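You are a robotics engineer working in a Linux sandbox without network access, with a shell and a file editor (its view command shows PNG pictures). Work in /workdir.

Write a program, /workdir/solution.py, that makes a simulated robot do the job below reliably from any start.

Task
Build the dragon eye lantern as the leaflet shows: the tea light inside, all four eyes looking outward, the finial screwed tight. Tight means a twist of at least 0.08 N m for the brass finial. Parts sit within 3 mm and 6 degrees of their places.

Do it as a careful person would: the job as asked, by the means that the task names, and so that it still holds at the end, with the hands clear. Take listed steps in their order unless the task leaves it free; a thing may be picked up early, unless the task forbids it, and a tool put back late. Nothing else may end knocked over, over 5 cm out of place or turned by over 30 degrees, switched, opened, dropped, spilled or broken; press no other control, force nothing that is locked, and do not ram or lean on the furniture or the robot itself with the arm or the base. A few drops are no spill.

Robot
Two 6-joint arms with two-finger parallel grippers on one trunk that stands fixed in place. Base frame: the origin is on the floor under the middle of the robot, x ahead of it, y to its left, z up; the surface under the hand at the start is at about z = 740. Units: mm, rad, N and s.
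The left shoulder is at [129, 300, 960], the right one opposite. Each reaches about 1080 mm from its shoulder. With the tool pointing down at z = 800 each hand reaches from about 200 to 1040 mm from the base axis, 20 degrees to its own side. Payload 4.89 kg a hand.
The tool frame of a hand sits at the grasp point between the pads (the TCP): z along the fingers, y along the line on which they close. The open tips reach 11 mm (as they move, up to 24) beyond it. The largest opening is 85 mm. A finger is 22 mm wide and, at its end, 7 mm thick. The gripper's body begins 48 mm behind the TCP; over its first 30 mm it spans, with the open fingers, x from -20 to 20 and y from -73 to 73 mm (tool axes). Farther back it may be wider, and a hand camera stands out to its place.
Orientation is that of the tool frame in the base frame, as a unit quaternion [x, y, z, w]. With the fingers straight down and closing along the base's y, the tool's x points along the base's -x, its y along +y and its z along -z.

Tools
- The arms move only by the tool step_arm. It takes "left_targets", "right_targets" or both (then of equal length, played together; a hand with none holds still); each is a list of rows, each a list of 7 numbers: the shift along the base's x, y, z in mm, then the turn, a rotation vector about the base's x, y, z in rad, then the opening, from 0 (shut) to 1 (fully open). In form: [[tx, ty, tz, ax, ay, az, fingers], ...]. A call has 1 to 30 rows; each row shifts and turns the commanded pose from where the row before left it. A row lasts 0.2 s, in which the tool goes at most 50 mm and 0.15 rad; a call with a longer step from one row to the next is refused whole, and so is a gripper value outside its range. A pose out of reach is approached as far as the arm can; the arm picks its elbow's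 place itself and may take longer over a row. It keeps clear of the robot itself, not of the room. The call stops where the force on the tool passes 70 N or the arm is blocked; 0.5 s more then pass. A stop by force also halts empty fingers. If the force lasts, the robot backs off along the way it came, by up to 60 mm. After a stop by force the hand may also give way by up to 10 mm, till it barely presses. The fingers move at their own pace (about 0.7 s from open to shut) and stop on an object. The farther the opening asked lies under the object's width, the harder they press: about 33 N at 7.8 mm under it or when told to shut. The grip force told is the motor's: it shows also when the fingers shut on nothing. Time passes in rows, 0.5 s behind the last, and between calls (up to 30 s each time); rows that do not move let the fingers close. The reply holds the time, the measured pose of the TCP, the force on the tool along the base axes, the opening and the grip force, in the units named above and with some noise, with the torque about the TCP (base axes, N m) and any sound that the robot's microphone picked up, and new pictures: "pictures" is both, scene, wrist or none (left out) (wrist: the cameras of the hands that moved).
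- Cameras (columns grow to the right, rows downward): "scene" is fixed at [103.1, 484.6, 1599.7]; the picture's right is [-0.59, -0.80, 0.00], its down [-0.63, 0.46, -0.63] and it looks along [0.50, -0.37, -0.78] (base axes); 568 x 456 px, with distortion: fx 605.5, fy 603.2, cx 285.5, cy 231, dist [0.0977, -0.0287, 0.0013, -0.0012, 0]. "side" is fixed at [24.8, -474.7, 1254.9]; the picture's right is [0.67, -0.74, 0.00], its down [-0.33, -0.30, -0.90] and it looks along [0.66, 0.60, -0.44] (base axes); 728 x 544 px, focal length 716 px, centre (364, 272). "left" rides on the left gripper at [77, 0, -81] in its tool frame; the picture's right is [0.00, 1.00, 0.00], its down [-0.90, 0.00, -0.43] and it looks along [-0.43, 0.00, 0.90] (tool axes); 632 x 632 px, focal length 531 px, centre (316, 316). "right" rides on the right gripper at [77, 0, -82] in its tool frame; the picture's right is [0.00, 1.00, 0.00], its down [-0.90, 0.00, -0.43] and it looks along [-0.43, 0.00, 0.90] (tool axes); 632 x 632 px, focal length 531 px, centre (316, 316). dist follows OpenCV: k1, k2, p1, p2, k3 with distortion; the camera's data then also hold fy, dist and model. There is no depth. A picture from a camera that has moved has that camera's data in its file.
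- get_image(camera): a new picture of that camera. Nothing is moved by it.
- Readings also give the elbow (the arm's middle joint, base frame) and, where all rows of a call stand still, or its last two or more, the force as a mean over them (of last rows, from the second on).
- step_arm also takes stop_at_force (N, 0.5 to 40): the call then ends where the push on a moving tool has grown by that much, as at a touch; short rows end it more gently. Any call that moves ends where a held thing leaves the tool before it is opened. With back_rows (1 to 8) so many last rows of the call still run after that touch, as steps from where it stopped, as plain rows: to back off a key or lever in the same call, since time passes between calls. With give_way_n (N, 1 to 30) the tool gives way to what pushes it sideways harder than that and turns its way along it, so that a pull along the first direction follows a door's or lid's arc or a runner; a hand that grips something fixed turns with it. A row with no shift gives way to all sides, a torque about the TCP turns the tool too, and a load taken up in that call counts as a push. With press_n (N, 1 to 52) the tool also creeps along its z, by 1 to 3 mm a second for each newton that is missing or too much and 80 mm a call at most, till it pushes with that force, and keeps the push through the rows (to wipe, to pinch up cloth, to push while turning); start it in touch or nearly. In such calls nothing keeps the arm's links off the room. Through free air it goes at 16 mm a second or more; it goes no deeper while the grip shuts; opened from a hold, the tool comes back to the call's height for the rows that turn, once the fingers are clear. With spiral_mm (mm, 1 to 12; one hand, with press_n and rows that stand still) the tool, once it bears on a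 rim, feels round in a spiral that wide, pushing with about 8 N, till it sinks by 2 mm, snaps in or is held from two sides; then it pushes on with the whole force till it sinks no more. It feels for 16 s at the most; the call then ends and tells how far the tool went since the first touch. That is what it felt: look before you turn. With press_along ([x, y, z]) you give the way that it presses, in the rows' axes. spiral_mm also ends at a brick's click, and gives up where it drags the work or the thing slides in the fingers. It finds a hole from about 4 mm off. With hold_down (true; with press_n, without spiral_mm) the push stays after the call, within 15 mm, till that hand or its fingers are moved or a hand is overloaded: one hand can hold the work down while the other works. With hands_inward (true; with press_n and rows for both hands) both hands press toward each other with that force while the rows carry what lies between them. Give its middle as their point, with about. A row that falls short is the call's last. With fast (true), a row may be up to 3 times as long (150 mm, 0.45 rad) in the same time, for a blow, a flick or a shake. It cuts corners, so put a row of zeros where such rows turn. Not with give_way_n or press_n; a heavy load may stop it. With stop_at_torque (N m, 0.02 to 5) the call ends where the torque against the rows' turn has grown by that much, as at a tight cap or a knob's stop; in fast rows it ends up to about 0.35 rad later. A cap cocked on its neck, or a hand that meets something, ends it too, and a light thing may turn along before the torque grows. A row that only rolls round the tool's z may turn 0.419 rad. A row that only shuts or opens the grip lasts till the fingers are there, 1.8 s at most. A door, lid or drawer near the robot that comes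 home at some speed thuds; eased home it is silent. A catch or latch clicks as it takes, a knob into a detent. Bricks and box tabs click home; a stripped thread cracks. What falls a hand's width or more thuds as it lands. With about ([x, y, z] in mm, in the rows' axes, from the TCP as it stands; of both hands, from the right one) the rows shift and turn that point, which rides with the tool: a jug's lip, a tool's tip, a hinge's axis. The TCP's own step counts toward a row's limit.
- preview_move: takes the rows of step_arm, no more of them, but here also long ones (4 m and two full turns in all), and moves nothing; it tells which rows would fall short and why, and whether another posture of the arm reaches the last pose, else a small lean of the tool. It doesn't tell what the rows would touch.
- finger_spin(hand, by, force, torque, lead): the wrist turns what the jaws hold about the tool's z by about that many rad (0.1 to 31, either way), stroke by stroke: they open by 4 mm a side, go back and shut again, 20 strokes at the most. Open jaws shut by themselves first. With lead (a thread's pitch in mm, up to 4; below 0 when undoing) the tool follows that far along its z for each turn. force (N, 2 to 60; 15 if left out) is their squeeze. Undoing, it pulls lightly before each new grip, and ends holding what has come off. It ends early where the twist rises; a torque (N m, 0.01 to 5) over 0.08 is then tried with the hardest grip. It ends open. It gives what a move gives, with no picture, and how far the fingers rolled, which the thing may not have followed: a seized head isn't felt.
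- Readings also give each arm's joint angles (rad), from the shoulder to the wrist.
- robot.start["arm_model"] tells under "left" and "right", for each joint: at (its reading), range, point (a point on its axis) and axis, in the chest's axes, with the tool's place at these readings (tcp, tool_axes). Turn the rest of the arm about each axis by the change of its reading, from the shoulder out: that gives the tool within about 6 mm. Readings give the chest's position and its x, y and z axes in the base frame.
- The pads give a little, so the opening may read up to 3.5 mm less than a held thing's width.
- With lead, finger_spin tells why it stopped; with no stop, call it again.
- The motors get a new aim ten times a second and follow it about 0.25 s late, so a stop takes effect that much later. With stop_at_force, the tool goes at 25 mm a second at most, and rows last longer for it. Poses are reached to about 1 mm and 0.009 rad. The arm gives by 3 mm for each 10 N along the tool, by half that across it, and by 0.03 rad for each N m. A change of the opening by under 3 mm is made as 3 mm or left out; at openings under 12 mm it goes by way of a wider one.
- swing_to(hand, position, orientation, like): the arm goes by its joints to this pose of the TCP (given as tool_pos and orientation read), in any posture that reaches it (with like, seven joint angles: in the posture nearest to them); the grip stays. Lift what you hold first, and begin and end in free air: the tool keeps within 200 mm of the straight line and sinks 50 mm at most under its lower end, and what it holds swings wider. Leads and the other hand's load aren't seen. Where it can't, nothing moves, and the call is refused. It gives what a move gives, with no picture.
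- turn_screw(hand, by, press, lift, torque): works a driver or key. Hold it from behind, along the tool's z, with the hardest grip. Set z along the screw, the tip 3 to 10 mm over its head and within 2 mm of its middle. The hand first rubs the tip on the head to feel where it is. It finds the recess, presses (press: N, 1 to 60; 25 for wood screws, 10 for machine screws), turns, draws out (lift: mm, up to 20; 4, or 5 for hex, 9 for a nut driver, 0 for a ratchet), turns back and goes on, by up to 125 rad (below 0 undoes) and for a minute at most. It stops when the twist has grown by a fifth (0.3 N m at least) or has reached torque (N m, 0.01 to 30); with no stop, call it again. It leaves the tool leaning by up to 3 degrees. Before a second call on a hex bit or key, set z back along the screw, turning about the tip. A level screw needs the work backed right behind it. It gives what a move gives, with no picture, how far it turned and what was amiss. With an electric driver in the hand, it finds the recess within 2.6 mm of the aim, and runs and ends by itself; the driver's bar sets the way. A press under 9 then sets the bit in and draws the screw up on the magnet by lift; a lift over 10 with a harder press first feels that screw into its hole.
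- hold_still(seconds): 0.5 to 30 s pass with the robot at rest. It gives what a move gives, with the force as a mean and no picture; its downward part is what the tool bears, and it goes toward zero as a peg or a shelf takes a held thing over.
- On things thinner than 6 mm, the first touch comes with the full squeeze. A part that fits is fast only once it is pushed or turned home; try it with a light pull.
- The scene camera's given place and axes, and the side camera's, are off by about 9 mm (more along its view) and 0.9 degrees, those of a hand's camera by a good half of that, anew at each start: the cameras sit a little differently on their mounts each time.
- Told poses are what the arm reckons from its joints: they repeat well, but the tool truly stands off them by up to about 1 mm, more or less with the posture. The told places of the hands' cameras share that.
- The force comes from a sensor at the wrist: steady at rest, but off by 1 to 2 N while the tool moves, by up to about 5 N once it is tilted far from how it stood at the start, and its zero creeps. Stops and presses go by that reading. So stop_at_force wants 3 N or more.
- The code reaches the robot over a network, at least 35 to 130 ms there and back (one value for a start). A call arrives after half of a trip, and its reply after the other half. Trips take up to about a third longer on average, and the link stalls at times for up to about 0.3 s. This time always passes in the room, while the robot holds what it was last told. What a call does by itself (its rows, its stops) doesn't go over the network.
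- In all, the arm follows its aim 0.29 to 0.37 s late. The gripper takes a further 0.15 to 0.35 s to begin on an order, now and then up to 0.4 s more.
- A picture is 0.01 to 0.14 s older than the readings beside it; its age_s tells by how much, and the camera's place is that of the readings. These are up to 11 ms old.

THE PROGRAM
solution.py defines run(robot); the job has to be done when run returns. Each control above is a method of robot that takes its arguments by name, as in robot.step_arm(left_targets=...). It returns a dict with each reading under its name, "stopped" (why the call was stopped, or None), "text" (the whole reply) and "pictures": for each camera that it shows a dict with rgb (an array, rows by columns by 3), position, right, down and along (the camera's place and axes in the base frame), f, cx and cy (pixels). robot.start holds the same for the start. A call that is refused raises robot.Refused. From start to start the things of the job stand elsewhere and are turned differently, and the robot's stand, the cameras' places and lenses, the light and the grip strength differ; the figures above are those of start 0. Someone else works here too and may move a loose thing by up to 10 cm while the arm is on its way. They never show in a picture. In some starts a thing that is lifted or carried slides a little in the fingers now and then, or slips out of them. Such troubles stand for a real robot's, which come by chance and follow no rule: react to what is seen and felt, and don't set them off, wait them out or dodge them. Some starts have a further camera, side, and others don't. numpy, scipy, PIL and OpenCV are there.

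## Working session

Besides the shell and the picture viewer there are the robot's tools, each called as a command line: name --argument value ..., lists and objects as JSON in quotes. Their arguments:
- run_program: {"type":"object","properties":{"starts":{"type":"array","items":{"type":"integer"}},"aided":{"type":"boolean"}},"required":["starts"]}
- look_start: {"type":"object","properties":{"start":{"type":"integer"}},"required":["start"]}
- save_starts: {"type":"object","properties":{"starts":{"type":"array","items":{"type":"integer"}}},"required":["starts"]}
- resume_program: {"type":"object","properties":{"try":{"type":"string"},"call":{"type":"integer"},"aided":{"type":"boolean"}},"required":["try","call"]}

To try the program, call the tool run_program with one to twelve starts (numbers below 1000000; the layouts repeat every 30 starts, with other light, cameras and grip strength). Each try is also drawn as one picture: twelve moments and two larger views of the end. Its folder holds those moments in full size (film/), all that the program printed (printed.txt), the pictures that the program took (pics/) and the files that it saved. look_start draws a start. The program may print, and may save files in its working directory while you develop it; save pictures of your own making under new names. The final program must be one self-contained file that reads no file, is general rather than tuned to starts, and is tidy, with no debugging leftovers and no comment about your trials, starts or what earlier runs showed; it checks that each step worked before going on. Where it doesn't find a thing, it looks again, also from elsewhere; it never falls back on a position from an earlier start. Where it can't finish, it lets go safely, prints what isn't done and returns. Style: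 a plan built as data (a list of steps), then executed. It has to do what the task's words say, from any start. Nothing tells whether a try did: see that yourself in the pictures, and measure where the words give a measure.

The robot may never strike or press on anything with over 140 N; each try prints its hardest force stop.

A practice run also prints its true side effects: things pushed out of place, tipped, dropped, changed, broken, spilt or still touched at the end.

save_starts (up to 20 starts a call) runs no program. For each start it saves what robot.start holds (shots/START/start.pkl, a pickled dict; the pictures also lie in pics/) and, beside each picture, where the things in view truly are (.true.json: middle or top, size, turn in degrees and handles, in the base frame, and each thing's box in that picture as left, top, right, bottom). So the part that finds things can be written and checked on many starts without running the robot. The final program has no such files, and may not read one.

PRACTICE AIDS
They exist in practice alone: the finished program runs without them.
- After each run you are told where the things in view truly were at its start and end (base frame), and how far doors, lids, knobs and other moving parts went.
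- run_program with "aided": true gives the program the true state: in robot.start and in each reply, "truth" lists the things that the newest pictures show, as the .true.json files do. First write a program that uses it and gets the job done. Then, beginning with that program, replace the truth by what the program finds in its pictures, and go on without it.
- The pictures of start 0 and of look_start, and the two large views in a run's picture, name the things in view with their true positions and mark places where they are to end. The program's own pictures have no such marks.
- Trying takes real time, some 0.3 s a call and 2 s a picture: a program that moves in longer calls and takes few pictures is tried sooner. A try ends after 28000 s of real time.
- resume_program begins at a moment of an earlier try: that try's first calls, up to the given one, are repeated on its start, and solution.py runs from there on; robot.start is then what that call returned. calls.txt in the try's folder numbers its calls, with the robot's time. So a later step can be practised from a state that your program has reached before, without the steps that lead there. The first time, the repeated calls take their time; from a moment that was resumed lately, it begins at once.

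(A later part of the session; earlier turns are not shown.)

```bash
cd /workdir && cat src/d_hand.py src/e_bench.py
```

```text
# ---------------------------------------------------------------- hands

STILL = np.zeros(6)


def pointing_down(position, yaw, lean=0.0):
    """The tool's pose with its camera behind it, seen in the direction yaw."""
    return shift(*position) @ spin(yaw) @ DOWN @ pitch(lean)


class Trouble(Exception):
    """Something did not go as planned."""


class Hand:
    """One arm with its gripper and its camera."""

    UPPER_ARM, FOREARM = 425.0, 392.0
    WRIST_TO_TCP, WRIST_LINK, WRIST_OFFSET, FOREARM_OFFSET = 242.0, 100.0, 134.0, 127.0
    FOLD, SPAN, ROLL, NEAR_TRUNK = 172.0, 805.0, 2.85, 330.0

    def __init__(self, robot, side):
        self.robot, self.side, self.sign = robot, side, 1 if side == "left" else -1
        self.read(robot.start)
        self.grip = FULL_OPENING
        self.aim, self.settled, self.cleared = self.pose.copy(), 1, {}
        model, chest = robot.start["arm_model"][side], np.transpose(robot.start["chest axes"])
        self.shoulder = robot.start["chest position"] + chest @ model["point"][0]
        tool = frame(self.pose[:3, 3], Rotation.from_matrix(chest @ np.transpose(model["tool_axes"])).as_rotvec())
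        self.mount = inverse(tool) @ camera_pose(robot.start["pictures"][side])
        self.mount_error = np.eye(4)
        self.grey = View(self, robot.start["pictures"][side]).table_grey()

    def call(self, control, **arguments):
        try:
            return getattr(self.robot, control)(**arguments)
        except self.robot.Refused as refusal:
            raise Trouble(f"{control} was refused: {refusal}") from refusal

    def read(self, reply):
        turn = Rotation.from_quat(reply[self.side + "_orientation"]).as_rotvec()
        self.pose = frame(reply[self.side + "_tool_pos"], turn)
        self.moment = np.array(reply[self.side + "_moment"])
        self.opening = reply[self.side + "_opening"]
        self.pinch = reply[self.side + "_gripper_force"]
        return reply

    def wrist(self, position, direction):
        """The tool's pose with the last joint at zero, the places of the wrist's joints, and the arm plane's normal."""
        centre = position - self.WRIST_TO_TCP * direction
        x, y, _ = centre - self.shoulder
        heading = np.arctan2(y, x) + self.sign * np.arcsin(min(self.WRIST_OFFSET / np.hypot(x, y), 1))
        across = np.array([-np.sin(heading), np.cos(heading), 0])
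        link = unit(np.cross(direction, across))
        knuckle = centre - self.WRIST_LINK * link
        pose = shift(*position)
        pose[:3, :3] = np.stack([-link, np.cross(link, direction), direction], 1)
        return pose, np.array([centre, knuckle, knuckle + self.sign * self.FOREARM_OFFSET * across]), across

    def elbow(self, tool):
        _, joints, across = self.wrist(tool[:3, 3], tool[:3, 2])
        arm = joints[2] - self.shoulder
        cosine = (self.UPPER_ARM ** 2 + arm @ arm - self.FOREARM ** 2) / (2 * self.UPPER_ARM * np.linalg.norm(arm))
        return self.shoulder + apply(frame(turn=-across * np.arccos(min(cosine, 1))), self.UPPER_ARM * unit(arm))

    def roll(self, tool):
        return yaw_of(inverse(self.wrist(tool[:3, 3], tool[:3, 2])[0]) @ tool)

    def reaches(self, tool):
        _, joints, across = self.wrist(tool[:3, 3], tool[:3, 2])
        arm = joints[1] - self.shoulder + self.sign * self.WRIST_OFFSET * across
        return (self.FOLD < np.linalg.norm(arm) < self.SPAN and np.cross(arm, across)[2] > 120
                and joints[:, 0].min() > 170 and abs(across @ tool[:3, 2]) < 0.9 and abs(self.roll(tool)) < self.ROLL)

    def path(self, start, end, pace):
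        """Poses a row apart on a straight line, along which the last joint turns evenly and so stays in its range."""
        ends = [np.r_[pose[:3, 3], pose[:3, 2], self.roll(pose)] for pose in (start, end)]
        count = int(np.linalg.norm(end[:3, 3] - start[:3, 3]) / pace) + 1
        while True:
            poses = [self.wrist(row[:3], unit(row[3:6]))[0] @ spin(row[6]) for row in np.linspace(*ends, count + 1)]
            turn = max(np.linalg.norm(step_between(a, b)[3:]) for a, b in zip(poses, poses[1:]))
            if turn < 0.145:
                return poses
            count = int(count * turn / 0.14) + 1

    def rows(self, steps):
        return {self.side + "_targets": [[*map(float, step), self.grip / FULL_OPENING] for step in steps]}

    def clears_robot(self, *poses):
        """Whether the arm can go through these poses without meeting the robot, which is asked if they are near it."""
        joints = np.concatenate([self.wrist(pose[:3, 3], pose[:3, 2])[1] for pose in poses])
        posture = tuple(np.round(joints / 4).flat)
        if joints[:, 0].min() < self.NEAR_TRUNK and posture not in self.cleared:
            way = [*self.path(self.aim, poses[0], 150)[:-1:4], *poses]
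            reply = self.call("preview_move", **self.rows([step_between(a, b) for a, b in zip(way, way[1:])]))
            self.cleared[posture] = "fall short" not in reply["text"]
        return self.cleared.get(posture, True)

    def play(self, steps, **options):
        """Plays rows of shifts and turns; tells why they were stopped, if so."""
        for first in range(0, len(steps), 30):
            reply = self.read(self.call("step_arm", **self.rows(steps[first:first + 30]), **options))
            stopped = "a pose is out of reach" if "out of reach" in reply["text"] else reply["stopped"]
            if stopped:
                self.aim, self.settled = self.pose.copy(), 0
                return stopped
        self.aim = functools.reduce(nudged, steps, self.aim)
        return None

    def steps_through(self, legs):
        """The rows for a way given as poses, each with the pace at which to go there."""
        starts = [self.aim] + [end for end, _ in legs]
        paths = [self.path(start, end, pace) for start, (end, pace) in zip(starts, legs)]
        return [step_between(a, b) for poses in paths for a, b in zip(poses, poses[1:])]

    def move(self, *targets, pace=40.0):
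        """Moves through free air. The commanded pose is not told, so it is averaged from where the tool settles."""
        stopped = self.play(self.steps_through([(target, pace) for target in targets]) + [STILL])
        if not stopped:
            self.settled += 1
            self.aim = nudged(self.aim, step_between(self.aim, self.pose) / min(self.settled, 5))
        return stopped

    def home_in(self, target, point):
        """Comes down the last few millimetres to a pose, steering a point that rides with the tool by the readings."""
        stopped = self.move(shift(z=4.5) @ target, pace=3)
        for gain in 1.0, 0.6, 0.5:
            miss = apply(target, point) - apply(self.pose, point)
            stopped = stopped or self.play([np.r_[gain * miss[:2], -1.5, 0, 0, 0], STILL])
        return stopped

    def feel(self, legs, force):
        """Moves till the tool meets something."""
        return self.play(self.steps_through(legs), stop_at_force=force)

    def set_grip(self, width):
        self.grip = float(np.clip(width, 0, FULL_OPENING))
        self.play([STILL, STILL])

    def twist(self, angle):
        """Turns clockwise about the vertical; tells the torque against that, as a mean of a few readings."""
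        torques = []
        for step in np.r_[0, 0, 0, -angle * Z], STILL, STILL, STILL, STILL:
            self.play([step])
            torques.append(self.moment[2])
        return np.mean(torques[1:])

    def spin_on(self, angle, torque):
        """Turns a screw down, stroke by stroke; tells why that ended early, if so."""
        reply = self.read(self.call("finger_spin", hand=self.side, by=angle, force=15, torque=torque, lead=THREAD))
        self.aim, self.settled, self.grip = self.pose.copy(), 0, self.opening
        return reply["stopped"]

    def look(self):
        return View(self, self.call("get_image", camera=self.side)["pictures"][self.side])

    def aimed_at(self, point, yaw, distance, lean=0.0):
        """The tool's pose that puts a point in the middle of the picture."""
        pose = pointing_down((0, 0, 0), yaw, lean)
        return shift(*(point - apply(pose @ self.mount, (0, 0, distance)))) @ pose


# ---------------------------------------------------------------- what is known about the table

CELLS = grid(range(350, 950, 10), range(-400, 640, 10), (TABLE,))
PLACES = grid(range(380, 1100, 98), range(-380, 640, 98), (0,))
AROUND = grid((-98, 0, 98), (-98, 0, 98), (0,))
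RISES = {PANE: (0, 6, 12, 20, 30), ROOF: (0, 4, 8), FINIAL: (0, 2.5, 5, 7.5)}


class Bench:
    """The things on the table, the wall at its left, and which cells are bare (-1) or under something unknown (1).

    misses holds the poses of the hand in which it has just failed to take a part or to set it down.
    """

    def __init__(self):
        self.things, self.misses = [], []
        self.clutter = np.zeros(len(CELLS), int)
        self.wall = 720.0

    def add(self, kind):
        """A thing that is still to be found, with the parts that it carries."""
        thing = Thing(kind, shift(600, 150, TABLE))
        self.things += [thing] + [Thing(kind.carries, thing.pose @ slot, thing, slot) for slot in kind.slots]
        thing.lost = True
        return thing

    def first(self, kind):
        return next(thing for thing in self.things if thing.kind is kind)

    def riders(self, host):
        return [thing for thing in self.things if thing.host is host]

    def others(self, *apart):
        """The things whose places are known, apart from these."""
        return [thing for thing in self.things
                if thing not in apart and not thing.lost and not (thing.host and thing.host.lost)]

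    def whole(self, thing):
        """The shape of a thing together with what sits in it."""
        return joined([(t.shape, inverse(thing.pose) @ t.pose) for t in [thing] + self.riders(thing)])

    def move(self, thing, pose):
        change = pose @ inverse(thing.pose)
        for moved in [thing] + self.riders(thing):
            moved.pose = change @ moved.pose

    def fit(self, thing, views):
        """Fits a thing to the views from where it is believed to be, and corrects that if it suits."""
        if thing.host:
            fit = self.fit_seated(thing, views, thing.host, thing.seat)
        elif lean_of(thing.pose) < 1e-6:
            fit = self.fit_standing(thing, views)
        else:
            fit = best_fit(views, thing.shape, [thing.pose], LOOSE, self.others(thing))
        if fit.good:
            self.move(thing, fit.pose)
        return fit

    def fit_standing(self, thing, views):
        """Fits a thing that stands on the table; where that is not convincing, it may have been shifted."""
        start, riders = at_height(thing.pose, TABLE), self.riders(thing)
        fit = best_fit(views, thing.shape, [start], LEVEL, self.others(thing))
        if fit.good and fit.support > 0.7:
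            return fit
        whole, others = self.whole(thing), self.others(thing, *riders)
        if riders:
            with_riders = best_fit(views, whole, [start], LEVEL, others)
            fit = fit.or_better(with_riders) if fit.good else with_riders
        if fit.seen:
            nearby = search(views, whole, [start @ spin(turn) for turn in (0, 0.2, -0.2)], AROUND, others)
            shifted = best_fit(views, whole, [pose for _, pose in nearby[:3]], LEVEL, others)
            if shifted.good and shifted.support > max(fit.support + 0.12, 0.6):
                return shifted
        return fit

    def fit_seated(self, part, views, host, seat):
        """Fits a part in a seat, where it may lean, be shifted or stand too high."""
        leans = (0, -PANE_LEAN, -2 * PANE_LEAN) if host.kind is PANE_HOLDER else (0,)
        rises = RISES.get(part.kind, (0,)) if host.kind is BASE else (0,)
        starts = [host.pose @ seat @ tilt(lean) @ shift(z=rise) for lean in leans for rise in rises]
        if host.kind is PANE_HOLDER:
            offset = views[0].foot_offset(starts[0], [])
            slides = (0, 6, -6, 12, -12, 18, -18) if part.lost else (offset * (abs(offset) < 6),)
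            starts = [start @ shift(x=slide) for slide in slides for start in starts]
        if not part.lost:
            starts.append(part.pose)
        elif part.kind is POST:
            starts += [starts[0] @ turn @ shift(y=1.2, z=1) @ tilt(0.17) @ inverse(turn) for turn in ROUND[::3]]
        return best_fit(views, part.shape, starts, SEATED, self.others(part))

    def candidates(self, thing, views, places, tumbled=False):
        """Scores and poses at which the thing may be, by its colours."""
        rests = thing.kind.rests(thing.kind.tilts + thing.kind.leans if tumbled else UPRIGHT)
        if self.riders(thing):
            rests = [rest @ like for rest in rests for like in thing.kind.likes]
        return search(views, self.whole(thing), rests, places, self.others(thing), tumbled)

    def vacant(self, host, seats):
        taken = [thing.seat for thing in self.riders(host)]
        return [seat for seat in seats if not any(seat is other for other in taken)]

    def spot_seated(self, part, views, berths, bar):
        """Searches the views for a lost part in the berths, each a host and a seat; if astray, it counts as loose."""
        fits = [(self.fit_seated(part, views, host, seat), host, seat) for host, seat in berths]
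        for fit, host, seat in sorted(fits, key=lambda found: -found[0].merit)[:1]:
            if fit.good and fit.merit > bar:
                part.pose, part.host, part.seat, part.lost = fit.pose, host, seat, False
                if part.astray:
                    part.host = part.seat = None
        return not part.lost

    def hovers(self, thing, pose, room):
        """Whether a thing at this pose keeps this much room from the table and from all other things."""
        return (lowest(thing.shape, pose) > TABLE + room
                and all(gap(thing.shape, pose, other.shape, other.pose, room) >= room for other in self.others(thing)))

    def landed(self, thing, pose):
        while self.hovers(thing, pose, 1):
            pose = shift(z=-2) @ pose
        return pose

    def guesses(self, thing, views, places, tumbled):
        """Sets of poses at which a lost thing may be: upright, below its last pose, on its side, or on something."""
        def likely(height, lying):
            return [pose for score, pose in self.candidates(thing, views, places + height * Z, lying) if score > 0.3]

        yield likely(0, False)[:4], LEVEL
        if tumbled:
            asides = grid((0, -8, 8), (0, -8, 8), (0,))
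            yield [self.landed(thing, shift(*aside) @ thing.pose) for aside in asides], LOOSE
            poses, centre = likely(0, True), thing.shape.points.mean(0)
            yield poses, LOOSE
            rests = thing.kind.rests(thing.kind.tilts + thing.kind.leans)
            yield [shift(*apply(pose - rest, centre)[:2]) @ rest for pose in poses[:1] for rest in rests], LOOSE
            for height in SILL, (SILL + EAVES) / 2, EAVES:
                yield likely(height, True), LOOSE

    def spot(self, thing, views, places, bar=0.0, tumbled=False):
        """Searches the views for a lost thing near the places; the merit of its fit has to reach the bar."""
        best, wide = Fit(thing.pose), FAR if thing.kind is LEAFLET else WIDE
        for starts, slack in self.guesses(thing, views, places, tumbled):
            if starts:
                fit = best_fit(views, self.whole(thing), starts, np.multiply(slack, 2), self.others(thing), wide=wide)
                rests = lowest(thing.shape, fit.pose) > TABLE - 4 and not self.hovers(thing, fit.pose, 6)
                if fit.good and fit.merit > best.merit + 0.08 and rests:
                    best = fit
            if best.edges > 0.8:
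                break
        if best.good and best.merit > bar:
            self.move(thing, best.pose)
            thing.lost = False
            for each in [thing] + self.riders(thing):
                self.fit(each, views)
        return not thing.lost

    def note_clutter(self, views):
        for view in views:
            seen = np.flatnonzero(view.shows(CELLS, []))
            x, y = view.project(CELLS[seen]).astype(int).T
            bare = cv2.morphologyEx(view.colours[BARE].astype(np.uint8), cv2.MORPH_CLOSE, np.ones((9, 9), np.uint8))
            self.clutter[seen] = np.where(view.open_pixels(self.others())[y, x], np.where(bare[y, x], -1, 1),
                                          np.minimum(self.clutter[seen], 0))

    def note_wall(self, views):
        """The wall stands just beyond the table's left edge, which is the first long line that the views show there."""
        for y in range(560, 712, 2):
            line, contrasts = grid(range(420, 900, 10), (y,), (TABLE,)), []
            for view in views:
                points = line[view.shows(line, [])]
                pixels = view.project(points)
                if len(points):
                    contrasts += list(view.find_edges(pixels, unit(view.project(points + Y) - pixels), 2)[1])
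            if len(contrasts) <= 12 or np.percentile(contrasts, 40) > 14:
                break
        self.wall = y + 8

    def free_spots(self, part):
        """A few places on the bare table with the most room for a part, far from each other."""
        def apart(cells, point):
            return np.linalg.norm(cells[:, :2] - point[:2], axis=1)

        taken = [CELLS[self.clutter != -1]] + [apply(t.pose, t.shape.wire[::4]) for t in self.others(part)]
        taken += [CELLS[apart(CELLS, t.middle) < t.shape.radius + 60] for t in self.things if t.lost]
        x, y, _ = CELLS.T
        cells = CELLS[(x > 370 + part.shape.radius) & (apart(CELLS, (130, 300)) < 680)
                      & (y > -180) & (y < self.wall - 130)]
        room = KDTree(np.concatenate(taken)[:, :2]).query(cells[:, :2])[0] - apart(part.shape.points, (0, 0)).max()
        spots = []
        while len(spots) < 4 and room.max() > 10:
            spots.append(cells[np.argmax(np.minimum(room, 90) - apart(cells, (550, 250)) / 20)] * (1, 1, 0))
            room[apart(cells, spots[-1]) < 90] = 0
        return spots

    def room(self, hand, tool, opening, part, held=None):
        """The least distance of the hand, its arm and a part held in it from everything else."""
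        joints, shape = hand.wrist(tool[:3, 3], tool[:3, 2])[1], hand_shape(round(opening))
        leftmost = max(max(*joints[:, 1], hand.elbow(tool)[1]) + JOINT_RADIUS, *apply(tool, shape.points)[:, 1])
        room = min(25, joints[:, 2].min() - JOINT_RADIUS - TABLE, self.wall - leftmost)
        for thing in self.others(part):
            from_joints = thing.shape.distance(apply(inverse(thing.pose), joints), JOINT_RADIUS + 25) - JOINT_RADIUS
            room = min(gap(shape, tool, thing.shape, thing.pose, room), from_joints)
            if held is not None:
                room = gap(part.shape, tool @ held, thing.shape, thing.pose, room)
            if room < 0:
                break
        return room

    def strain(self, hand, tool, opening, part):
        """How awkward a pose of the hand is; infinite where it is out of reach or too tight."""
        way_down = shift(z=130) @ tool, shift(z=-3) @ tool
        if tool[2, 2] > -0.5 or abs(tool[2, 1]) > 0.75 or not all(map(hand.reaches, way_down)):
            return np.inf
        room = self.room(hand, tool, opening, part)
        if room < 1 or not hand.clears_robot(*way_down):
            return np.inf
        unknown = np.concatenate([CELLS[self.clutter == 1] + height * Z for height in (8, 30, 55)])
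        unknown = max(hand_shape(round(opening)).distance(apply(inverse(tool), unknown), 25), 0)
        failures = sum(np.linalg.norm((tool - miss)[:3, 2:] * (50, 1)) < 12 for miss in self.misses)
        return 12 / (room + 1) + 6 / (unknown + 1) + 0.3 * abs(hand.roll(tool)) + 5 * abs(tool[2, 1]) + 8 * failures
```

```bash
cd /workdir && cat src/c_vision.py; cat build.sh; cat x_drop2.py
```

```text
# ---------------------------------------------------------------- pictures

# Each colour is one or more boxes of brightness (log), saturation and hue, with the table top taken for mid grey.
COLOURS = [
    (BARE, (-0.5, 0.45), (0, 0.06), (-4, 4)),
    (BARE, (-0.8, -0.1), (0, 0.17), (-4, 4)),
    (DARK, (-9, -0.55), (0, 0.6), (-4, 4)),
    (DARK, (-9, -1.2), (0, 0.9), (0.3, 1.6)),
    (BROWN, (-9, -0.3), (0.25, 1.0), (0.52, 1.4)),
    (BROWN, (-9, -0.2), (0.12, 0.3), (0.85, 1.5)),
    (BROWN, (-9, -1.4), (0, 0.7), (-4, 4)),
    (WOOD, (-1.1, 0.4), (0.24, 0.9), (0.3, 0.9)),
    (GREEN, (-9, 0.1), (0.25, 9), (-1.6, 0.12)),
    (GOLD, (-1.7, 0.5), (0.6, 1.3), (0.12, 0.5)),
    (WHITE, (0.2, 9), (0.025, 0.25), (0, 2)),
    (WHITE, (-0.55, 0.2), (0.05, 0.28), (0.2, 1.2)),
]


def camera_pose(picture):
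    pose = np.eye(4)
    pose[:3, :3] = Rotation.from_matrix(np.stack([picture[k] for k in ("right", "down", "along")], 1)).as_matrix()
    pose[:3, 3] = picture["position"]
    return pose


class View:
    """A picture of a hand's camera, with the place it was taken from."""

    def __init__(self, hand, picture):
        self.hand, self.picture = hand, picture
        self.image = np.asarray(picture["rgb"], np.float32)
        self.size = np.array(self.image.shape[1::-1])
        self.focal = picture["f"]
        self.centre = np.array([picture["cx"], picture["cy"]]) - 0.5
        self.told = camera_pose(picture)
        self.tool = self.told @ inverse(hand.mount)
        self.fingers = hand_shape(round(hand.opening), fingers_only=True)
        self.covers = [(self.fingers, self.tool, 1.0)]

    @property
    def pose(self):
        return self.told @ self.hand.mount_error

    def project(self, points):
        local = apply(inverse(self.pose), points)
        return local[..., :2] / np.maximum(local[..., 2:], 1.0) * self.focal + self.centre

    def nearest(self, pixels):
        """The columns and the rows of the nearest whole pixels."""
        return pixels.round().astype(int).clip(0, self.size - 1).T

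    def shows(self, points, things):
        """Which points lie in the picture, hidden neither by the fingers nor by the things."""
        pixels, eye = self.project(points), self.pose[:3, 3]
        seen = ((pixels > 4) & (pixels < self.size - 5)).all(1)
        for shape, pose, margin in self.covers + things:
            local = inverse(pose)
            seen[seen] = ~shape.hides(apply(local, points[seen]), apply(local, eye), margin)
        return seen

    def table_grey(self):
        """The commonest tint where the table top should be."""
        points = grid(range(360, 800, 8), range(-600, 620, 8), (TABLE,))
        pixels = self.project(points[self.shows(points, [])]).astype(int)
        rgb = cv2.blur(self.image, (3, 3))[pixels[:, 1], pixels[:, 0]]
        rgb = rgb[(np.ptp(rgb, axis=1) < 0.3 * rgb.mean(1)) & (rgb.mean(1) > 50)]
        for _ in range(3):
            miss = np.linalg.norm(unit(rgb) - np.median(unit(rgb), 0), axis=1)
            rgb = rgb[miss <= np.percentile(miss, 70)]
        return rgb.mean(0)

    def colours(self):
        """For each colour, the pixels that have it."""
        rgb = cv2.GaussianBlur(self.image, (0, 0), 0.8) / self.hand.grey
        level = rgb.mean(2) + 0.08
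        red, yellow = (rgb[..., 0] - rgb[..., 1]) / level, (rgb[..., 1] - rgb[..., 2]) / level
        traits = np.dstack([np.log(level), np.hypot(red, yellow), np.arctan2(red, yellow)]).astype(np.float32)
        maps = np.zeros((WHITE + 1, *level.shape), bool)
        for colour, *box in COLOURS:
            maps[colour] |= cv2.inRange(traits, *np.transpose(box)) > 0
        return maps

    def outline(self, shape, pose):
        """The pixels on a shape and close by it."""
        mask = np.zeros(self.image.shape[:2], np.uint8)
        for _, points in shape.solids:
            pixels = self.project(apply(pose, points)).clip(-3e4, 3e4).round().astype(np.int32)
            cv2.fillConvexPoly(mask, cv2.convexHull(pixels), 1)
        return cv2.dilate(mask, np.ones((7, 7), np.uint8)) > 0

    def open_pixels(self, things, overlaid=False):
        """The pixels that show neither the fingers nor one of the things; if overlaid, a thing has only its colours."""
        taken = self.outline(self.fingers, self.tool)
        for thing in things:
            own = self.colours[thing.shape.palette].any(0) if overlaid and thing.kind is not LEAFLET else True
            taken |= self.outline(thing.shape, thing.pose) & own
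        return ~taken

    def votes(self, shape, others, overlaid):
        """How each pixel speaks for (1) or against (-1) a swatch of each colour, on the shape or beside it."""
        votes = 2 * self.colours.astype(np.int8) - 1
        votes[BARE] = np.where(self.colours[shape.palette].any(0), -1, 0)
        return np.pad(votes * self.open_pixels(others, overlaid), ((0, 0), (1, 1), (1, 1)))

    def poll(self, votes, shape, pose, offsets, count=240):
        """How well the colours fit the shape at each offset from a pose: 1 at best, 0 where it is out of sight."""
        points, colours, weights = shape.swatches(apply(inverse(pose), self.pose[:3, 3]), count)
        pixels = np.clip(self.project(apply(pose, points) + offsets[:, None]) + 1.5, 0, self.size + 1).astype(int)
        return votes[colours, pixels[..., 1], pixels[..., 0]] @ weights

    def colour_matches(self, shape, pose, others):
        """For each visible swatch on the shape, whether the picture has its colour."""
        points, colours, _ = shape.swatches(apply(inverse(pose), self.pose[:3, 3]), 240)
        points = apply(pose, points)
        seen = (colours != BARE) & self.shows(points, [(t.shape, t.pose, 0.4) for t in others])
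        x, y = self.nearest(self.project(points[seen]))
        return self.colours[colours[seen], y, x]

    def flanks_agree(self, shape, pose, points, normals):
        """For points on a shape's edges, whether its colours show on just those sides where the shape is."""
        pixels = np.concatenate([self.project(apply(pose, points)) + side * normals for side in (2.5, -2.5)])
        camera = inverse(pose) @ self.pose
        far = apply(camera, 2000 * np.c_[(pixels - self.centre) / self.focal, np.ones(len(pixels))])
        x, y = self.nearest(pixels)
        agree = self.colours[:, y, x][shape.palette].any(0) == (shape.cast(camera[:3, 3], far).min(1) < 1)
        return agree.reshape(2, -1).all(0)

    def foot_offset(self, pose, others):
        """How far along its x the foot of a pane that is seen edge-on lies from this pose, by where the green ends."""
        x, y, _ = apply(inverse(pose), self.pose[:3, 3])
        corner, offsets = np.array([np.sign(x) * 37.3, 0, 3]), np.sign(x) * np.arange(-22, 22, 0.25)
        if abs(y) > 25 or not self.shows(apply(pose, [corner]), [(t.shape, t.pose, 0.4) for t in others]):
            return 0.0
        column, row = self.nearest(self.project(apply(pose, corner + offsets[:, None] * X)))
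        return offsets[np.argmax(np.cumsum(2 * self.colours[GREEN, row, column] - 1))]

    def eye_votes(self, pose):
        """By how many its golden points outnumber the others, of the ring round the eye of a pane at this pose."""
        points = apply(pose, np.r_[eye_ring(26, 15, 4.5), eye_ring(26, 15, 5.5)])
        plate = Shape(PANE.shape.solids[:1])
        x, y = self.nearest(self.project(points[self.shows(points, [(plate, pose, 0.3)])]))
        return 2 * self.colours[GOLD, y, x].sum() - len(x)

    def edge_samples(self, shape, pose, others):
        """Points along the visible edges (in the shape's frame), their pixels and the edges' normals there."""
        edges = shape.edges_from(apply(inverse(pose), self.pose[:3, 3]))
        ends = self.project(apply(pose, edges))
        counts = np.minimum(np.linalg.norm(ends[:, 1] - ends[:, 0], axis=1) / 4 + 0.6, 120).astype(int)
        which = np.repeat(np.arange(len(edges)), counts)
        share = (np.arange(len(which)) - np.repeat(np.cumsum(counts) - counts, counts) + 0.5) / counts[which]
        points = edges[which, 0] + share[:, None] * (edges[which, 1] - edges[which, 0])
        seen = self.shows(apply(pose, points), [(shape, pose, -0.12)] + [(t.shape, t.pose, 0.4) for t in others])
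        along = unit(ends[which, 1] - ends[which, 0])[seen]
        return points[seen], self.project(apply(pose, points[seen])), along @ [[0, 1], [-1, 0]]

    def find_edges(self, pixels, normals, reach):
        """The offset of the likeliest edge along each normal, and its contrast."""
        across = np.arange(-reach - 1.5, reach + 1.6, 0.5)
        along = np.linspace(-2.4, 2.4, 5)[:, None] * (normals @ [[0, 1], [-1, 0]])[:, None, None]
        probes = (pixels[:, None] + across[:, None] * normals[:, None])[:, :, None] + along
        probes = probes.reshape(len(pixels), -1, 2).astype(np.float32)
        profile = cv2.remap(self.image, probes, None, cv2.INTER_LINEAR, borderMode=cv2.BORDER_REPLICATE)
        profile = profile.reshape(len(pixels), len(across), 5, 3).mean(2)
        step = np.linalg.norm(profile[:, 3:] - profile[:, :-3], axis=2)
        at = ((across[3:] + across[:-3]) / 2)[1:-1]
        before, middle, after = step[:, :-2], step[:, 1:-1], step[:, 2:]
        merit = np.where((middle >= before) & (middle > after), np.sqrt(middle) * np.exp(-(at / reach) ** 2), 0)
        best = np.arange(len(pixels)), merit.argmax(1)
        bend = np.minimum(before[best] - 2 * middle[best] + after[best], -1e-6)
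        offset = at[best[1]] + 0.5 * np.clip(0.5 * (before[best] - after[best]) / bend, -0.5, 0.5)
        return offset, np.where(merit[best] > 0, middle[best], 0)


def search(views, shape, rests, places, others, tumbled=False):
    """Scores and poses, best first, at which the views' colours suit a shape in one of these rests near a place.

    A tumbled thing may also lean or lie on something.
    """
    votes = [view.votes(shape, others, tumbled) for view in views]

    def settle(pose, offsets, count):
        score = np.zeros(len(offsets))
        for view, vote in zip(views, votes):
            local = apply(inverse(view.pose), apply(pose, shape.middle))
            if np.abs(local[:2]).max() < local[2] * view.size[0] / 2 / view.focal + shape.radius + offsets.max():
                score += view.poll(vote, shape, pose, offsets, count)
        return score.max(), shift(*offsets[score.argmax()]) @ pose

    def best(found, count):
        return sorted(found, key=lambda scored: -scored[0])[:count]

    steps, few = np.linspace(-46, 46, 15), (0, -1, 1, -2, 2)
    found = best([settle(shift(*place) @ rest, grid(steps, steps, (0,)), 80) for place in places for rest in rests], 10)
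    near = grid(few, few, few if tumbled else (0,)) * (2 + shape.radius / 30)
    turns = np.array([0 * Z, Z, -Z] + [X, -X, Y, -Y] * tumbled) * 0.12
    for size in (1, 1, 0.5, 0.5, 0.25, 0.12):
        found = [best([settle(turned_at(pose, shape.middle, frame(turn=size * turn)), size * near, 240)
                       for turn in turns], 1)[0] for _, pose in found]
    return best(found, 10)


@dataclass
class Fit:
    """A fitted pose, with the shares of its visible edges and colours that the pictures bear out.

    In telling, each bit of edge counts by how much it pins the pose down; in flanks, only if the colours beside it
    are right as well.
    """
    pose: np.ndarray
    samples: int = 0
    edges: float = 0.0
    telling: float = 0.0
    flanks: float = 0.0
    colours: float = 0.0

    @property
    def seen(self):
        return self.samples >= 25

    @property
    def good(self):
        return self.seen and self.edges > 0.42 and self.colours > 0.2 and self.edges + 0.7 * self.colours > 0.83

    @property
    def support(self):
        return min(self.edges, self.telling)

    @property
    def merit(self):
        return self.seen * (self.edges + self.telling + 2 * self.flanks + self.colours) / 2

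    def or_better(self, other):
        return other if other.merit > self.merit + 0.06 else self


LEVEL = (3, 3, 0.4, 0, 0, 0.04)
SEATED = (1.2, 1.2, 0.8, 0.03, 0.03, 0.02)
LOOSE = (3, 3, 2, 0.05, 0.05, 0.05)
NEAR, WIDE, FAR = (3, 2, 2, 1.5), (9, 6, 4, 3, 2, 1.5), (20, 16, 12, 8, 6, 4, 3, 2, 1.5, 1.5)


def fit_edges(views, shape, pose, slack, others=(), reaches=WIDE, pivot=None, first=0.0):
    """Moves a shape till its edges lie on those in the pictures, which are sought within a shrinking reach (pixels).

    slack holds how far it may be off (three shifts, three turns) in the axes of the pose pivot, and first is the
    first guess in units of it.
    """
    pivot = pose if pivot is None else pivot
    free = np.diag(slack)[np.flatnonzero(slack)]
    within = inverse(pivot) @ pose

    def placed(state):
        return pivot @ frame(*np.reshape(state @ free, (2, 3))) @ within

    def misses(state, found):
        return np.concatenate([(view.project(apply(placed(state), points)) * normals).sum(1) - line
                               for view, points, normals, line, _ in found])

    state = np.zeros(len(free)) + first
    for reach in reaches:
        found = []
        for view in views:
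            points, pixels, normals = view.edge_samples(shape, placed(state), others)
            if len(points):
                offset, contrast = view.find_edges(pixels, normals, reach)
                found.append((view, points, normals, (pixels * normals).sum(1) + offset, contrast))
        if not found:
            return Fit(pose)
        contrast = np.concatenate([f[4] for f in found])
        miss = misses(state, found)
        slope = np.stack([(misses(state + 1e-3 * d, found) - miss) * 1e3 for d in np.eye(len(free))], 1)
        change = np.zeros(len(free))
        for _ in range(8):
            weight = np.minimum(contrast / 25, 1) / (1 + ((miss + slope @ change) / (0.3 * reach)) ** 2) ** 2 / 4
            change = -np.linalg.solve(slope.T @ (slope * weight[:, None]) + np.eye(len(free)),
                                      slope.T @ (weight * miss) + state)
        state = state + change
    pose = placed(state)
    borne_out = (np.abs(misses(state, found)) < 0.8) * np.clip(contrast / 12, 0, 1)
    flanks = np.concatenate([view.flanks_agree(shape, pose, points, normals) for view, points, normals, _, _ in found])
    leverage = (slope @ inverse(slope.T @ slope + np.eye(len(free))) * slope).sum(1)
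    colours = np.concatenate([view.colour_matches(shape, pose, others) for view in views])
    telling, flanked = np.average([borne_out, borne_out * flanks * np.minimum(contrast / 35, 1)], 1, leverage)
    return Fit(pose, len(contrast), borne_out.mean(), telling, flanked, colours.sum() / max(len(colours), 1))


def best_fit(views, shape, starts, slack, others, pivot=None, wide=WIDE, enough=0.75):
    """Fits from one guess after another till the pictures are borne out well; a later fit has to be clearly better."""
    axes = np.eye(np.count_nonzero(slack))
    guesses = [(pose, reaches, 0.0) for pose in starts for reaches in (NEAR, wide)]
    guesses += [(starts[0], WIDE[2:], size * axis) for size in (0.7, -0.7, 1.5, -1.5) for axis in axes]
    best = Fit(starts[0])
    for pose, reaches, first in guesses:
        best = best.or_better(fit_edges(views, shape, pose, slack, others, reaches, pivot, first))
        if best.support > enough or not best.seen:
            break
    return best


def fit_camera(views):
    """Learns how the camera sits on its hand from the open pads, which all views show alike; tells if it did."""
    hand, pads, slack = views[0].hand, pads_shape(), (20, 20, 20, 0.2, 0.2, 0.2)
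    ridges = np.median([cv2.morphologyEx(view.image.mean(2), cv2.MORPH_GRADIENT, None) for view in views], 0)
    ridges = np.pad(cv2.GaussianBlur(np.sqrt(ridges), (0, 0), 2.5)[1:-1, 1:-1], 1, constant_values=4)
    view = View(hand, dict(views[0].picture, rgb=np.median([view.image for view in views], 0)))
    view.covers = []
    offsets = grid(range(-18, 19), range(-18, 19), range(-26, 27, 2)) @ view.pose[:3, :3].T
    points = np.concatenate([np.linspace(*edge, 6) for edge in apply(view.tool, pads.edges)])
    x, y = view.nearest(view.project(points + offsets[:, None]))
    starts = [shift(*offset) @ view.tool for offset in offsets[np.argsort(-ridges[y, x].sum(0))[:50]]]
    fit = best_fit([view], pads, starts, slack, [], view.pose, enough=0.92)
    fit = fit_edges([view], pads, fit.pose, slack, [], NEAR, view.pose)
    if fit.support > 0.85:
        hand.mount_error = inverse(hand.mount) @ inverse(fit.pose) @ view.pose
    return fit.support > 0.85
#!/bin/bash
cd /workdir && cat src/[a-z]_*.py dev_hooks.py "$@" > solution.py && python -c "import ast;ast.parse(open('solution.py').read())"

# dev-only: lets parts fall right above where they were taken
_rng=[None];_todo={};_z=[0]
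_pick=Builder.pick;_sg=Hand.set_grip
def _sg2(h,w):
    _sg(h,w);_z[0]=h.aim[2,3]
Hand.set_grip=_sg2
def _pick_drop(s,part,grip):
    _pick(s,part,grip)
    if _rng[0] is None:
        _rng[0]=np.random.default_rng(int(abs(s.base.pose[0,3]*7+s.base.pose[1,3]*13)//20)+DROP_SEED)
        for k,n in ((LIGHT,1),(POST,4),(PANE,4),(ROOF,1),(FINIAL,1)): _todo[k]=int(_rng[0].integers(n)) if _rng[0].random()<DROP_P[k.name] else -1
    k=part.kind;_todo[k]-=1
    if _todo[k]==-1:
        f=0.3+0.7*_rng[0].random()**.5;g=s.hand.grip
        s.hand.move(at_height(s.hand.aim,_z[0]+f*(s.hand.aim[2,3]-_z[0])),pace=15)
        log(f'DROP {k.name} at {f:.2f} {pp(s.hand.pose@s.held)}');print(f'(test drop of the {k.name})')
        s.hand.set_grip(min(s.width+4,85));s.hand.play([STILL]*3);s.hand.set_grip(g);s.hand.move(s.overhead(s.hand.aim))
        s.check('drop')
Builder.pick=_pick_drop
DROP_SEED=23;DROP_P={'tea light':.5,'post':1,'pane':1,'roof':.5,'finial':.5}
```

```bash
cd /workdir && ls runs | tail -12; cat dev_hooks.py; cat x_res.py; grep -n "finial" runs/064_153/log.txt | cut -c1-220 | head -60
```

```text
062_start143
062_start144
062_start145
063_start143
064_start146
064_start147
064_start148
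064_start149
064_start150
064_start151
064_start153
064_start154


# ---- development hooks
import pickle,time as _time,traceback
np.set_printoptions(precision=2,suppress=True,linewidth=200)
_n=[0];_calls=[0];_B=[None];_log=open('log.txt','w')
def wrap(angle, period=2 * np.pi):
    return (angle + period / 2) % period - period / 2


def log(*a): print(*a,file=_log,flush=True)
def pp(T): return f'{T[:3,3]} rot {np.degrees(turn_of(T))}'
def _state(b):
    th=b.bench.things
    return dict(things=[(t.kind.name,t.pose.copy(),th.index(t.host) if t.host else None,t.seat,t.lost) for t in th],load=th.index(b.load) if b.load else None,held=b.held,width=b.width,err=b.hand.mount_error,grey=b.hand.grey,mount=b.hand.mount,aim=b.hand.aim,grip=b.hand.grip,clutter=b.bench.clutter.copy(),calls=_calls[0],wall=b.bench.wall)
_read=Hand.read
def _dev_read(s,reply):
    s.reply=reply;s.force=np.array(reply[s.side+'_wrist_force']);return _read(s,reply)
Hand.read=_dev_read
class _Robot:
    def __init__(s,r): s._r=r;s.start=r.start;s.Refused=r.Refused
    def __getattr__(s,k):
        def f(**a):
            _calls[0]+=1;return getattr(s._r,k)(**a)
        return f
def _dev_look(self):
    rep=self.robot.get_image(camera=self.side);pic=rep['pictures'][self.side]
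    v=View(self,pic);d=dict(pic);d['png']=cv2.imencode('.png',np.asarray(d.pop('rgb')))[1]
    d.update(w=self.opening,side=self.side,mount=self.mount,err=self.mount_error,grey=self.grey,truth=rep.get('truth'),state=_state(_B[0]))
    v.n=_n[0];pickle.dump(d,open(f'v_{_n[0]:03d}_.pkl','wb'));_n[0]+=1
    log(f'  look {v.n} call {_calls[0]} t={self.reply.get("time")} at {pp(v.tool@DOWN)}')
    return v
Hand.look=_dev_look
def _wrap(cls,name,before=None,after=None):
    f=getattr(cls,name)
    def g(s,*a,**k):
        x=before(s,*a,**k) if before else None
        r=f(s,*a,**k)
        if after: after(s,r,x,*a,**k)
        return r
    setattr(cls,name,g)
def _fs(f): return f'n{f.samples} e{f.edges:.2f} t{f.telling:.2f} c{f.colours:.2f}'+('' if f.good else ' BAD' if f.seen else ' unseen')
_last=[None];_bf=best_fit
def best_fit(*a,**k):
    _last[0]=_bf(*a,**k);return _last[0]
def _d(a,b):
    s=step_between(a,b);return f'{s[:3]} {np.degrees(s[3:])}'
def st(h,tag=''):
    r=h.reply
    log(f"  {tag} call {_calls[0]} t={r.get('time')} p={h.pose[:3,3]} F={h.force} M={h.moment} w={h.opening} gf={r.get(h.side+'_gripper_force')} stop={r['stopped'] and r['stopped'].split('; the comm')[0].replace('stopped in ','').replace('(left hand)','').replace('the force on the tool changed by as much as was asked','touch')}",[l for l in r['text'].split('\n') if not l.startswith(('left','right','chest','time','stopped','stops'))])
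_wrap(Bench,'fit',lambda s,t,v:t.host.pose@t.seat if t.host else t.pose.copy(),lambda s,r,x,t,v:log(f'    fit {t.kind.name} {_fs(r)} {_d(x,r.pose)}'))
_wrap(Bench,'candidates',None,lambda s,r,x,t,*a,**k:log(f'    candidates {t.kind.name}',[f'{c:.2f} {p[:3,3].round()} {np.degrees(lean_of(p)):.0f}' for c,p in r[:4]]))
_wrap(Bench,'spot',None,lambda s,r,x,t,*a,**k:log(f'    spot {t.kind.name} {r} {_fs(_last[0]) if _last[0] else None} {pp(t.pose)}'))
_wrap(Builder,'sight_load',lambda s,v:v.tool@s.held,lambda s,r,x,v:log(f'    load {_fs(_last[0])} {_d(x,s.load.pose)} held {pp(s.held@DOWN)}'))
_wrap(Hand,'feel',lambda s,legs,f:legs[-1][0][2,3],lambda s,r,x,legs,f:st(s,f'feel {f}N to {x:.1f}') if r or legs[0][1]<4 else None)
_wrap(Hand,'set_grip',None,lambda s,r,x,w:st(s,f'grip {w}'))
_wrap(Hand,'move',None,lambda s,r,x,*t,**k:st(s,f'MOVE off {_d(t[-1],s.pose)}') if r or np.abs(step_between(t[-1],s.pose)[:3]).max()>2 else None)
_wrap(Builder,'pick',lambda s,p,g:log(f'PICK {p.kind.name} {pp(p.pose)} grip {pp(g.tool@DOWN)}'))
_wrap(Builder,'put',lambda s,*a:log('PUT'))
_wrap(Hand,'spin_on',None,lambda s,r,x,*a:st(s,'spin'))
_wrap(Hand,'twist',None,lambda s,r,x,a:print(f' tw {r:.3f}@{np.degrees(yaw_of(s.pose@DOWN)):.1f}',end='',file=_log))
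_wrap(Bench,'spot_seated',None,lambda s,r,x,t,*a:log(f'    seated {t.kind.name} {r} {t.host and t.host.kind.name}'))
_wrap(Builder,'set_down',lambda s,*a:log('SET DOWN'))
_wrap(Builder,'find',lambda s,t:log('FIND',t.kind.name))
_wrap(Builder,'get_bearings',None,lambda s,r,x:log('mount',pp(s.hand.mount_error),'wall',s.bench.wall))
_wrap(Hand,'home_in',None,lambda s,r,x,t,p:log(f'    home {apply(s.pose,p)-apply(t,p)} {_d(t,s.pose)}'))
def _mark(s,*a):
    log(f'== call {_calls[0]} t={s.hand.reply.get("time")} cpu={_time.process_time():.0f}');pickle.dump(_state(s),open(f's_{_calls[0]:04d}.pkl','wb'))
_wrap(Builder,'advance',_mark)
Trouble.__init__=lambda s,m:(Exception.__init__(s,m),log('TROUBLE',m,_fs(_last[0]) if _last[0] else ''))[0]
def restore(robot,path):
    S=pickle.load(open(path,'rb'));b=Builder.__new__(Builder);b.robot=_Robot(robot);_B[0]=b;_calls[0]=S['calls']
    h=b.hand=Hand.__new__(Hand);h.robot,h.side,h.sign=b.robot,'left',1;h.pose=S['aim'];h.reply={};h.cleared={};h.shoulder=np.array([60.,420,960])
    h.mount,h.mount_error,h.grey,h.aim,h.grip,h.settled=S['mount'],S['err'],S['grey'],S['aim'],S['grip'],3
    b.oriented=True;b.source=[];b.twist=None;b.bench=Bench();K={k.name:k for k in globals().values() if isinstance(k,Kind)}
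    th=b.bench.things=[Thing(K[n],p,None,seat) for n,p,_,seat,_ in S['things']]
    for t,(n,p,host,seat,lost) in zip(th,S['things']):
        t.host=None if host is None else th[host];t.lost=lost
        for step in PLAN+RETURNS:
            for s in step.seats:
                if seat is not None and t.kind is step.part and np.allclose(s,seat): t.seat=s
    b.bench.clutter=S['clutter'];b.bench.wall=S.get('wall',665);b.base=[t for t in th if t.kind is BASE][0];b.leaflet=th[0]
    b.load=None if S['load'] is None else th[S['load']];b.held,b.width=S['held'],S['width']
    h.play([STILL]);return b
def run(robot):
    robot=_Robot(robot);Hand(robot,'right').move(PARKED);b=_B[0]=Builder(robot)
    try: b.build()
    except Exception: print(traceback.format_exc()[-200:]);log(traceback.format_exc())
    judge(robot)
def judge(robot):
    T=[]
    for cam in ('scene','side','left'):
        try: T+=robot.get_image(camera=cam).get('truth') or []
        except robot.Refused: pass
    T={(t['name'],*t['centre']):t for t in T}.values();B=[t for t in T if t['name']=='lantern base']
    if not B: return
    B=frame([*B[0]['centre'][:2],740],[0,0,np.radians(B[0]['yaw'])]);out=[]
    for name,k in (('electric tea light',0),('grooved post',1),('eye pane',2),('lantern roof',3),('brass finial',4)):
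        for t in T:
            if t['name']==name:
                P=frame(t['centre'],[0,0,np.radians(t['yaw'])]);mid=PLAN[k].part.shape.middle
                d,a=min((np.linalg.norm(apply(B@s,mid)-P[:3,3]),np.degrees(wrap(yaw_of(inverse(B@s)@P),[1e-6,QUARTER,2*np.pi,QUARTER,1e-6][k]))) for s in PLAN[k].seats)
                out.append(f"{name[-5:].strip()} {d:.1f}/{a:.0f}/{t['tilt']}")
    log('JUDGE',', '.join(out),f'cpu={_time.process_time():.0f}')
_cr=Hand.clears_robot
def _cr2(s,*p):
    n=_calls[0];ok=_cr(s,*p)
    if _calls[0]>n: log('   preview',ok,pp(p[-1]@DOWN))
    return ok
Hand.clears_robot=_cr2
def run(robot):
    here=np.array(robot.start['left_tool_pos'])
    path=min((f'/workdir/st_{s}.pkl' for s in (143,)),key=lambda p:np.linalg.norm(pickle.load(open(p,'rb'))['aim'][:3,3]-here))
    b=restore(robot,path);b.hand.aim=b.hand.pose
    try: b.build()
    except Exception: print(traceback.format_exc()[-400:])
    judge(b.robot)grep: runs/064_153/log.txt: No such file or directory
```

```bash
cd /workdir && L=runs/064_start153/log.txt; n=$(grep -n "PICK finial" $L | head -1 | cut -d: -f1); tail -n +$n $L | grep -v "look \|candidates\|preview" | cut -c1-210 | head -70
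```

```text
PICK finial [684.04 476.26 740.01] rot [  0.     0.   -22.35] grip [ 0.    0.   26.07] rot [0. 0. 0.]
    fit finial n79 e0.96 t0.96 c0.93 [-0.28  0.07 -0.03] [0. 0. 0.]
    fit finial n124 e0.89 t0.90 c0.90 [ 0.1  -0.23 -0.02] [0.   0.   0.01]
  grip 18.0 call 313 t=649.9 p=[684.5 475.7 765.7] F=[0.5 1.3 0.2] M=[-0.17  0.05  0.  ] w=26.0 gf=43.1 stop=None []
    load n114 e0.77 t0.75 c0.59 [0.18 0.11 0.29] [-0.01 -0.01 -0.  ] held [ 0.25  0.03 25.45] rot [ 0.02 -0.01  0.  ]
DROP finial at 0.96 [683.89 475.33 862.65] rot [ 0.22  0.1  22.37]
  grip 31 call 318 t=656.9 p=[684.2 475.3 888.1] F=[0.  0.4 0.6] M=[-0.06 -0.02  0.01] w=31.3 gf=0.0 stop=None ['heard: thud']
  grip 18.0 call 320 t=659.8 p=[684.1 475.3 888. ] F=[0.  0.3 0.4] M=[-0.06  0.01  0.01] w=18.0 gf=0.0 stop=None []
TROUBLE the finial slipped out of the fingers n114 e0.77 t0.75 c0.59
  grip 35 call 322 t=662.5 p=[684.2 475.3 893. ] F=[-0.3  1.1 -0.5] M=[-0.17 -0.06  0.  ] w=35.3 gf=0.0 stop=None []
FIND finial
    seated finial False None
    fit finial n244 e0.70 t0.70 c0.86 [-0.   -0.02  0.15] [-0.11  0.09  0.19]
    spot finial True n244 e0.70 t0.70 c0.86 [681.94 478.59 757.75] rot [  25.8  -143.48  -73.  ]
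== call 329 t=674.5 cpu=177
PICK finial [681.94 478.59 757.75] rot [  25.8  -143.48  -73.  ] grip [21.27  0.    9.  ] rot [ 0. 90.  0.]
    fit finial n120 e0.87 t0.86 c0.93 [-0.47  0.26  1.25] [0.23 0.9  0.99]
    fit finial n144 e0.73 t0.72 c0.98 [ 0.24  0.15 -0.64] [-0.46 -0.35 -0.1 ]
  grip 18.0 call 340 t=721.8 p=[654.1 489.  775.1] F=[ 1.   1.  -0.4] M=[-0.1   0.05 -0.11] w=18.0 gf=0.0 stop=None []
TROUBLE the finial slipped out of the fingers n144 e0.73 t0.72 c0.98
  grip 35 call 341 t=723.4 p=[654.1 489.  775.1] F=[ 1.2  1.2 -0.3] M=[-0.12  0.07 -0.15] w=35.3 gf=0.0 stop=None []
FIND finial
    seated finial False None
    fit finial n251 e0.76 t0.76 c0.91 [-0.03 -0.01  0.05] [0.1  0.08 0.02]
    spot finial True n251 e0.76 t0.76 c0.91 [683.27 479.34 757.62] rot [  64.77 -136.97  -80.83]
== call 348 t=738.7 cpu=201
PICK finial [683.27 479.34 757.62] rot [  64.77 -136.97  -80.83] grip [17.67  0.    9.  ] rot [ 0. 90.  0.]
    fit finial n118 e0.84 t0.83 c0.91 [-0.09  0.6   1.  ] [0.27 0.24 0.07]
    fit finial n147 e0.77 t0.75 c0.99 [-0.09  0.17 -0.58] [-0.26 -0.21 -0.07]
  feel 3N to 772.2 call 359 t=779.9 p=[660.5 489.  772. ] F=[ 1.2  1.3 -0.4] M=[-0.17  0.05 -0.16] w=35.3 gf=0.1 stop=row 3 : touch []
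  grip 18.0 call 360 t=781.9 p=[660.3 489.2 772.7] F=[0.  2.1 1.2] M=[-0.12 -0.12 -0.11] w=18.3 gf=1.0 stop=row 2 : the held thing left the tool []
TROUBLE the finial slipped out of the fingers n147 e0.77 t0.75 c0.99
  grip 35 call 361 t=783.7 p=[660.2 489.1 772.7] F=[-0.1  1.5 -0.7] M=[-0.17 -0.07 -0.16] w=34.7 gf=0.1 stop=None []
FIND finial
    seated finial False None
    fit finial n247 e0.72 t0.73 c0.88 [ 0.   -0.   -0.11] [-0.09 -0.24 -0.23]
    spot finial True n247 e0.72 t0.73 c0.88 [690.84 476.29 757.4 ] rot [ -29.36 -129.39  -51.27]
== call 368 t=799.0 cpu=225
PICK finial [690.84 476.29 757.4 ] rot [ -29.36 -129.39  -51.27] grip [21.27  0.    9.  ] rot [ 0. 90.  0.]
    fit finial n118 e0.81 t0.79 c0.94 [-0.32  0.43  1.19] [0.29 0.52 0.44]
    fit finial n142 e0.76 t0.74 c0.95 [-0.02  0.33 -0.41] [ 0.1   0.01 -0.12]
  feel 3N to 773.7 call 377 t=841.6 p=[666.  487.4 773.6] F=[ 0.6  1.5 -0.3] M=[-0.15  0.05 -0.16] w=43.7 gf=0.1 stop=None []
  grip 18.0 call 378 t=843.6 p=[665.2 487.5 775.6] F=[ 1.   1.7 -1.4] M=[-0.2  -0.03 -0.21] w=17.7 gf=0.2 stop=row 2 : the held thing left the tool []
TROUBLE the finial slipped out of the fingers n142 e0.76 t0.74 c0.95
  grip 35 call 379 t=845.2 p=[665.4 487.8 776.4] F=[ 0.7  1.7 -1.3] M=[-0.19 -0.06 -0.19] w=35.6 gf=0.1 stop=None []
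FIND finial
    seated finial False None
    fit finial n248 e0.73 t0.74 c0.86 [ 0.06 -0.03 -0.13] [ 0.   -0.07 -0.1 ]
    spot finial True n248 e0.73 t0.74 c0.86 [695.43 475.97 757.25] rot [ -30.39 -129.24  -53.55]
== call 386 t=860.3 cpu=251
PICK finial [695.43 475.97 757.25] rot [ -30.39 -129.24  -53.55] grip [21.27  0.    9.  ] rot [ 0. 90.  0.]
    fit finial n118 e0.85 t0.84 c0.91 [-0.08  0.35  1.06] [0.02 0.27 0.35]
    fit finial n143 e0.74 t0.72 c0.94 [ 0.05  0.11 -0.15] [-0.01 -0.19 -0.22]
  feel 3N to 774.0 call 395 t=903.8 p=[670.6 486.8 774. ] F=[0.2 2.3 0.9] M=[-0.2   0.06 -0.21] w=43.7 gf=0.0 stop=None []
  grip 18.0 call 396 t=905.9 p=[671.  487.1 773.8] F=[0.4 1.7 0.9] M=[-0.15  0.04 -0.15] w=18.0 gf=0.3 stop=row 2 : the held thing left the tool []
TROUBLE the finial slipped out of the fingers n143 e0.74 t0.72 c0.94
  grip 35 call 397 t=907.4 p=[671.  487.2 773.9] F=[ 1.   1.4 -0.2] M=[-0.16  0.08 -0.18] w=35.3 gf=0.0 stop=None []
FIND finial
    seated finial False None
    fit finial n162 e0.64 t0.61 c0.84 [-0.11 -0.06  0.12] [-0.46  0.24  0.27]
    spot finial True n162 e0.64 t0.61 c0.84 [687.45 487.36 746.61] rot [ 57.78   1.99 -18.  ]
== call 404 t=923.0 cpu=277
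PICK finial [687.45 487.36 746.61] rot [ 57.78   1.99 -18.  ] grip [-5.41  0.   26.49] rot [  0.   -17.19   0.  ]
    fit finial n86 e0.67 t0.62 c0.91 [-0.07 -0.09  0.27] [-0.65  0.1   0.04]
    fit finial n136 e0.64 t0.64 c0.88 [-0.29 -0.03  0.46] [-0.27  0.46  0.77]
  MOVE off [ 0.2  -0.2  -2.05] [-0.19 -0.15 -0.1 ] call 426 t=964.2 p=[684.7 467.5 798.7] F=[-0.2  0.6  2.5] M=[-0.28  0.08  0.  ] w=43.1 gf=0.0 stop=None []
  feel 3N to 764.8 call 429 t=969.5 p=[685.1 468.7 765.4] F=[-0.2  0.5  3.2] M=[-0.28  0.15  0.03] w=43.1 gf=0.4 stop=row 3 : touch []
  grip 18.0 call 430 t=972.0 p=[684.8 468.7 766. ] F=[-0.4  0.7  4.5] M=[-0.19  0.11  0.02] w=26.0 gf=43.3 stop=None []
    load n128 e0.63 t0.60 c0.76 [ 0.09  0.16 -0.42] [0.   0.04 0.04] held [ 2.47  0.05 26.71] rot [ 0.06 17.19 -0.  ]
SET DOWN
```

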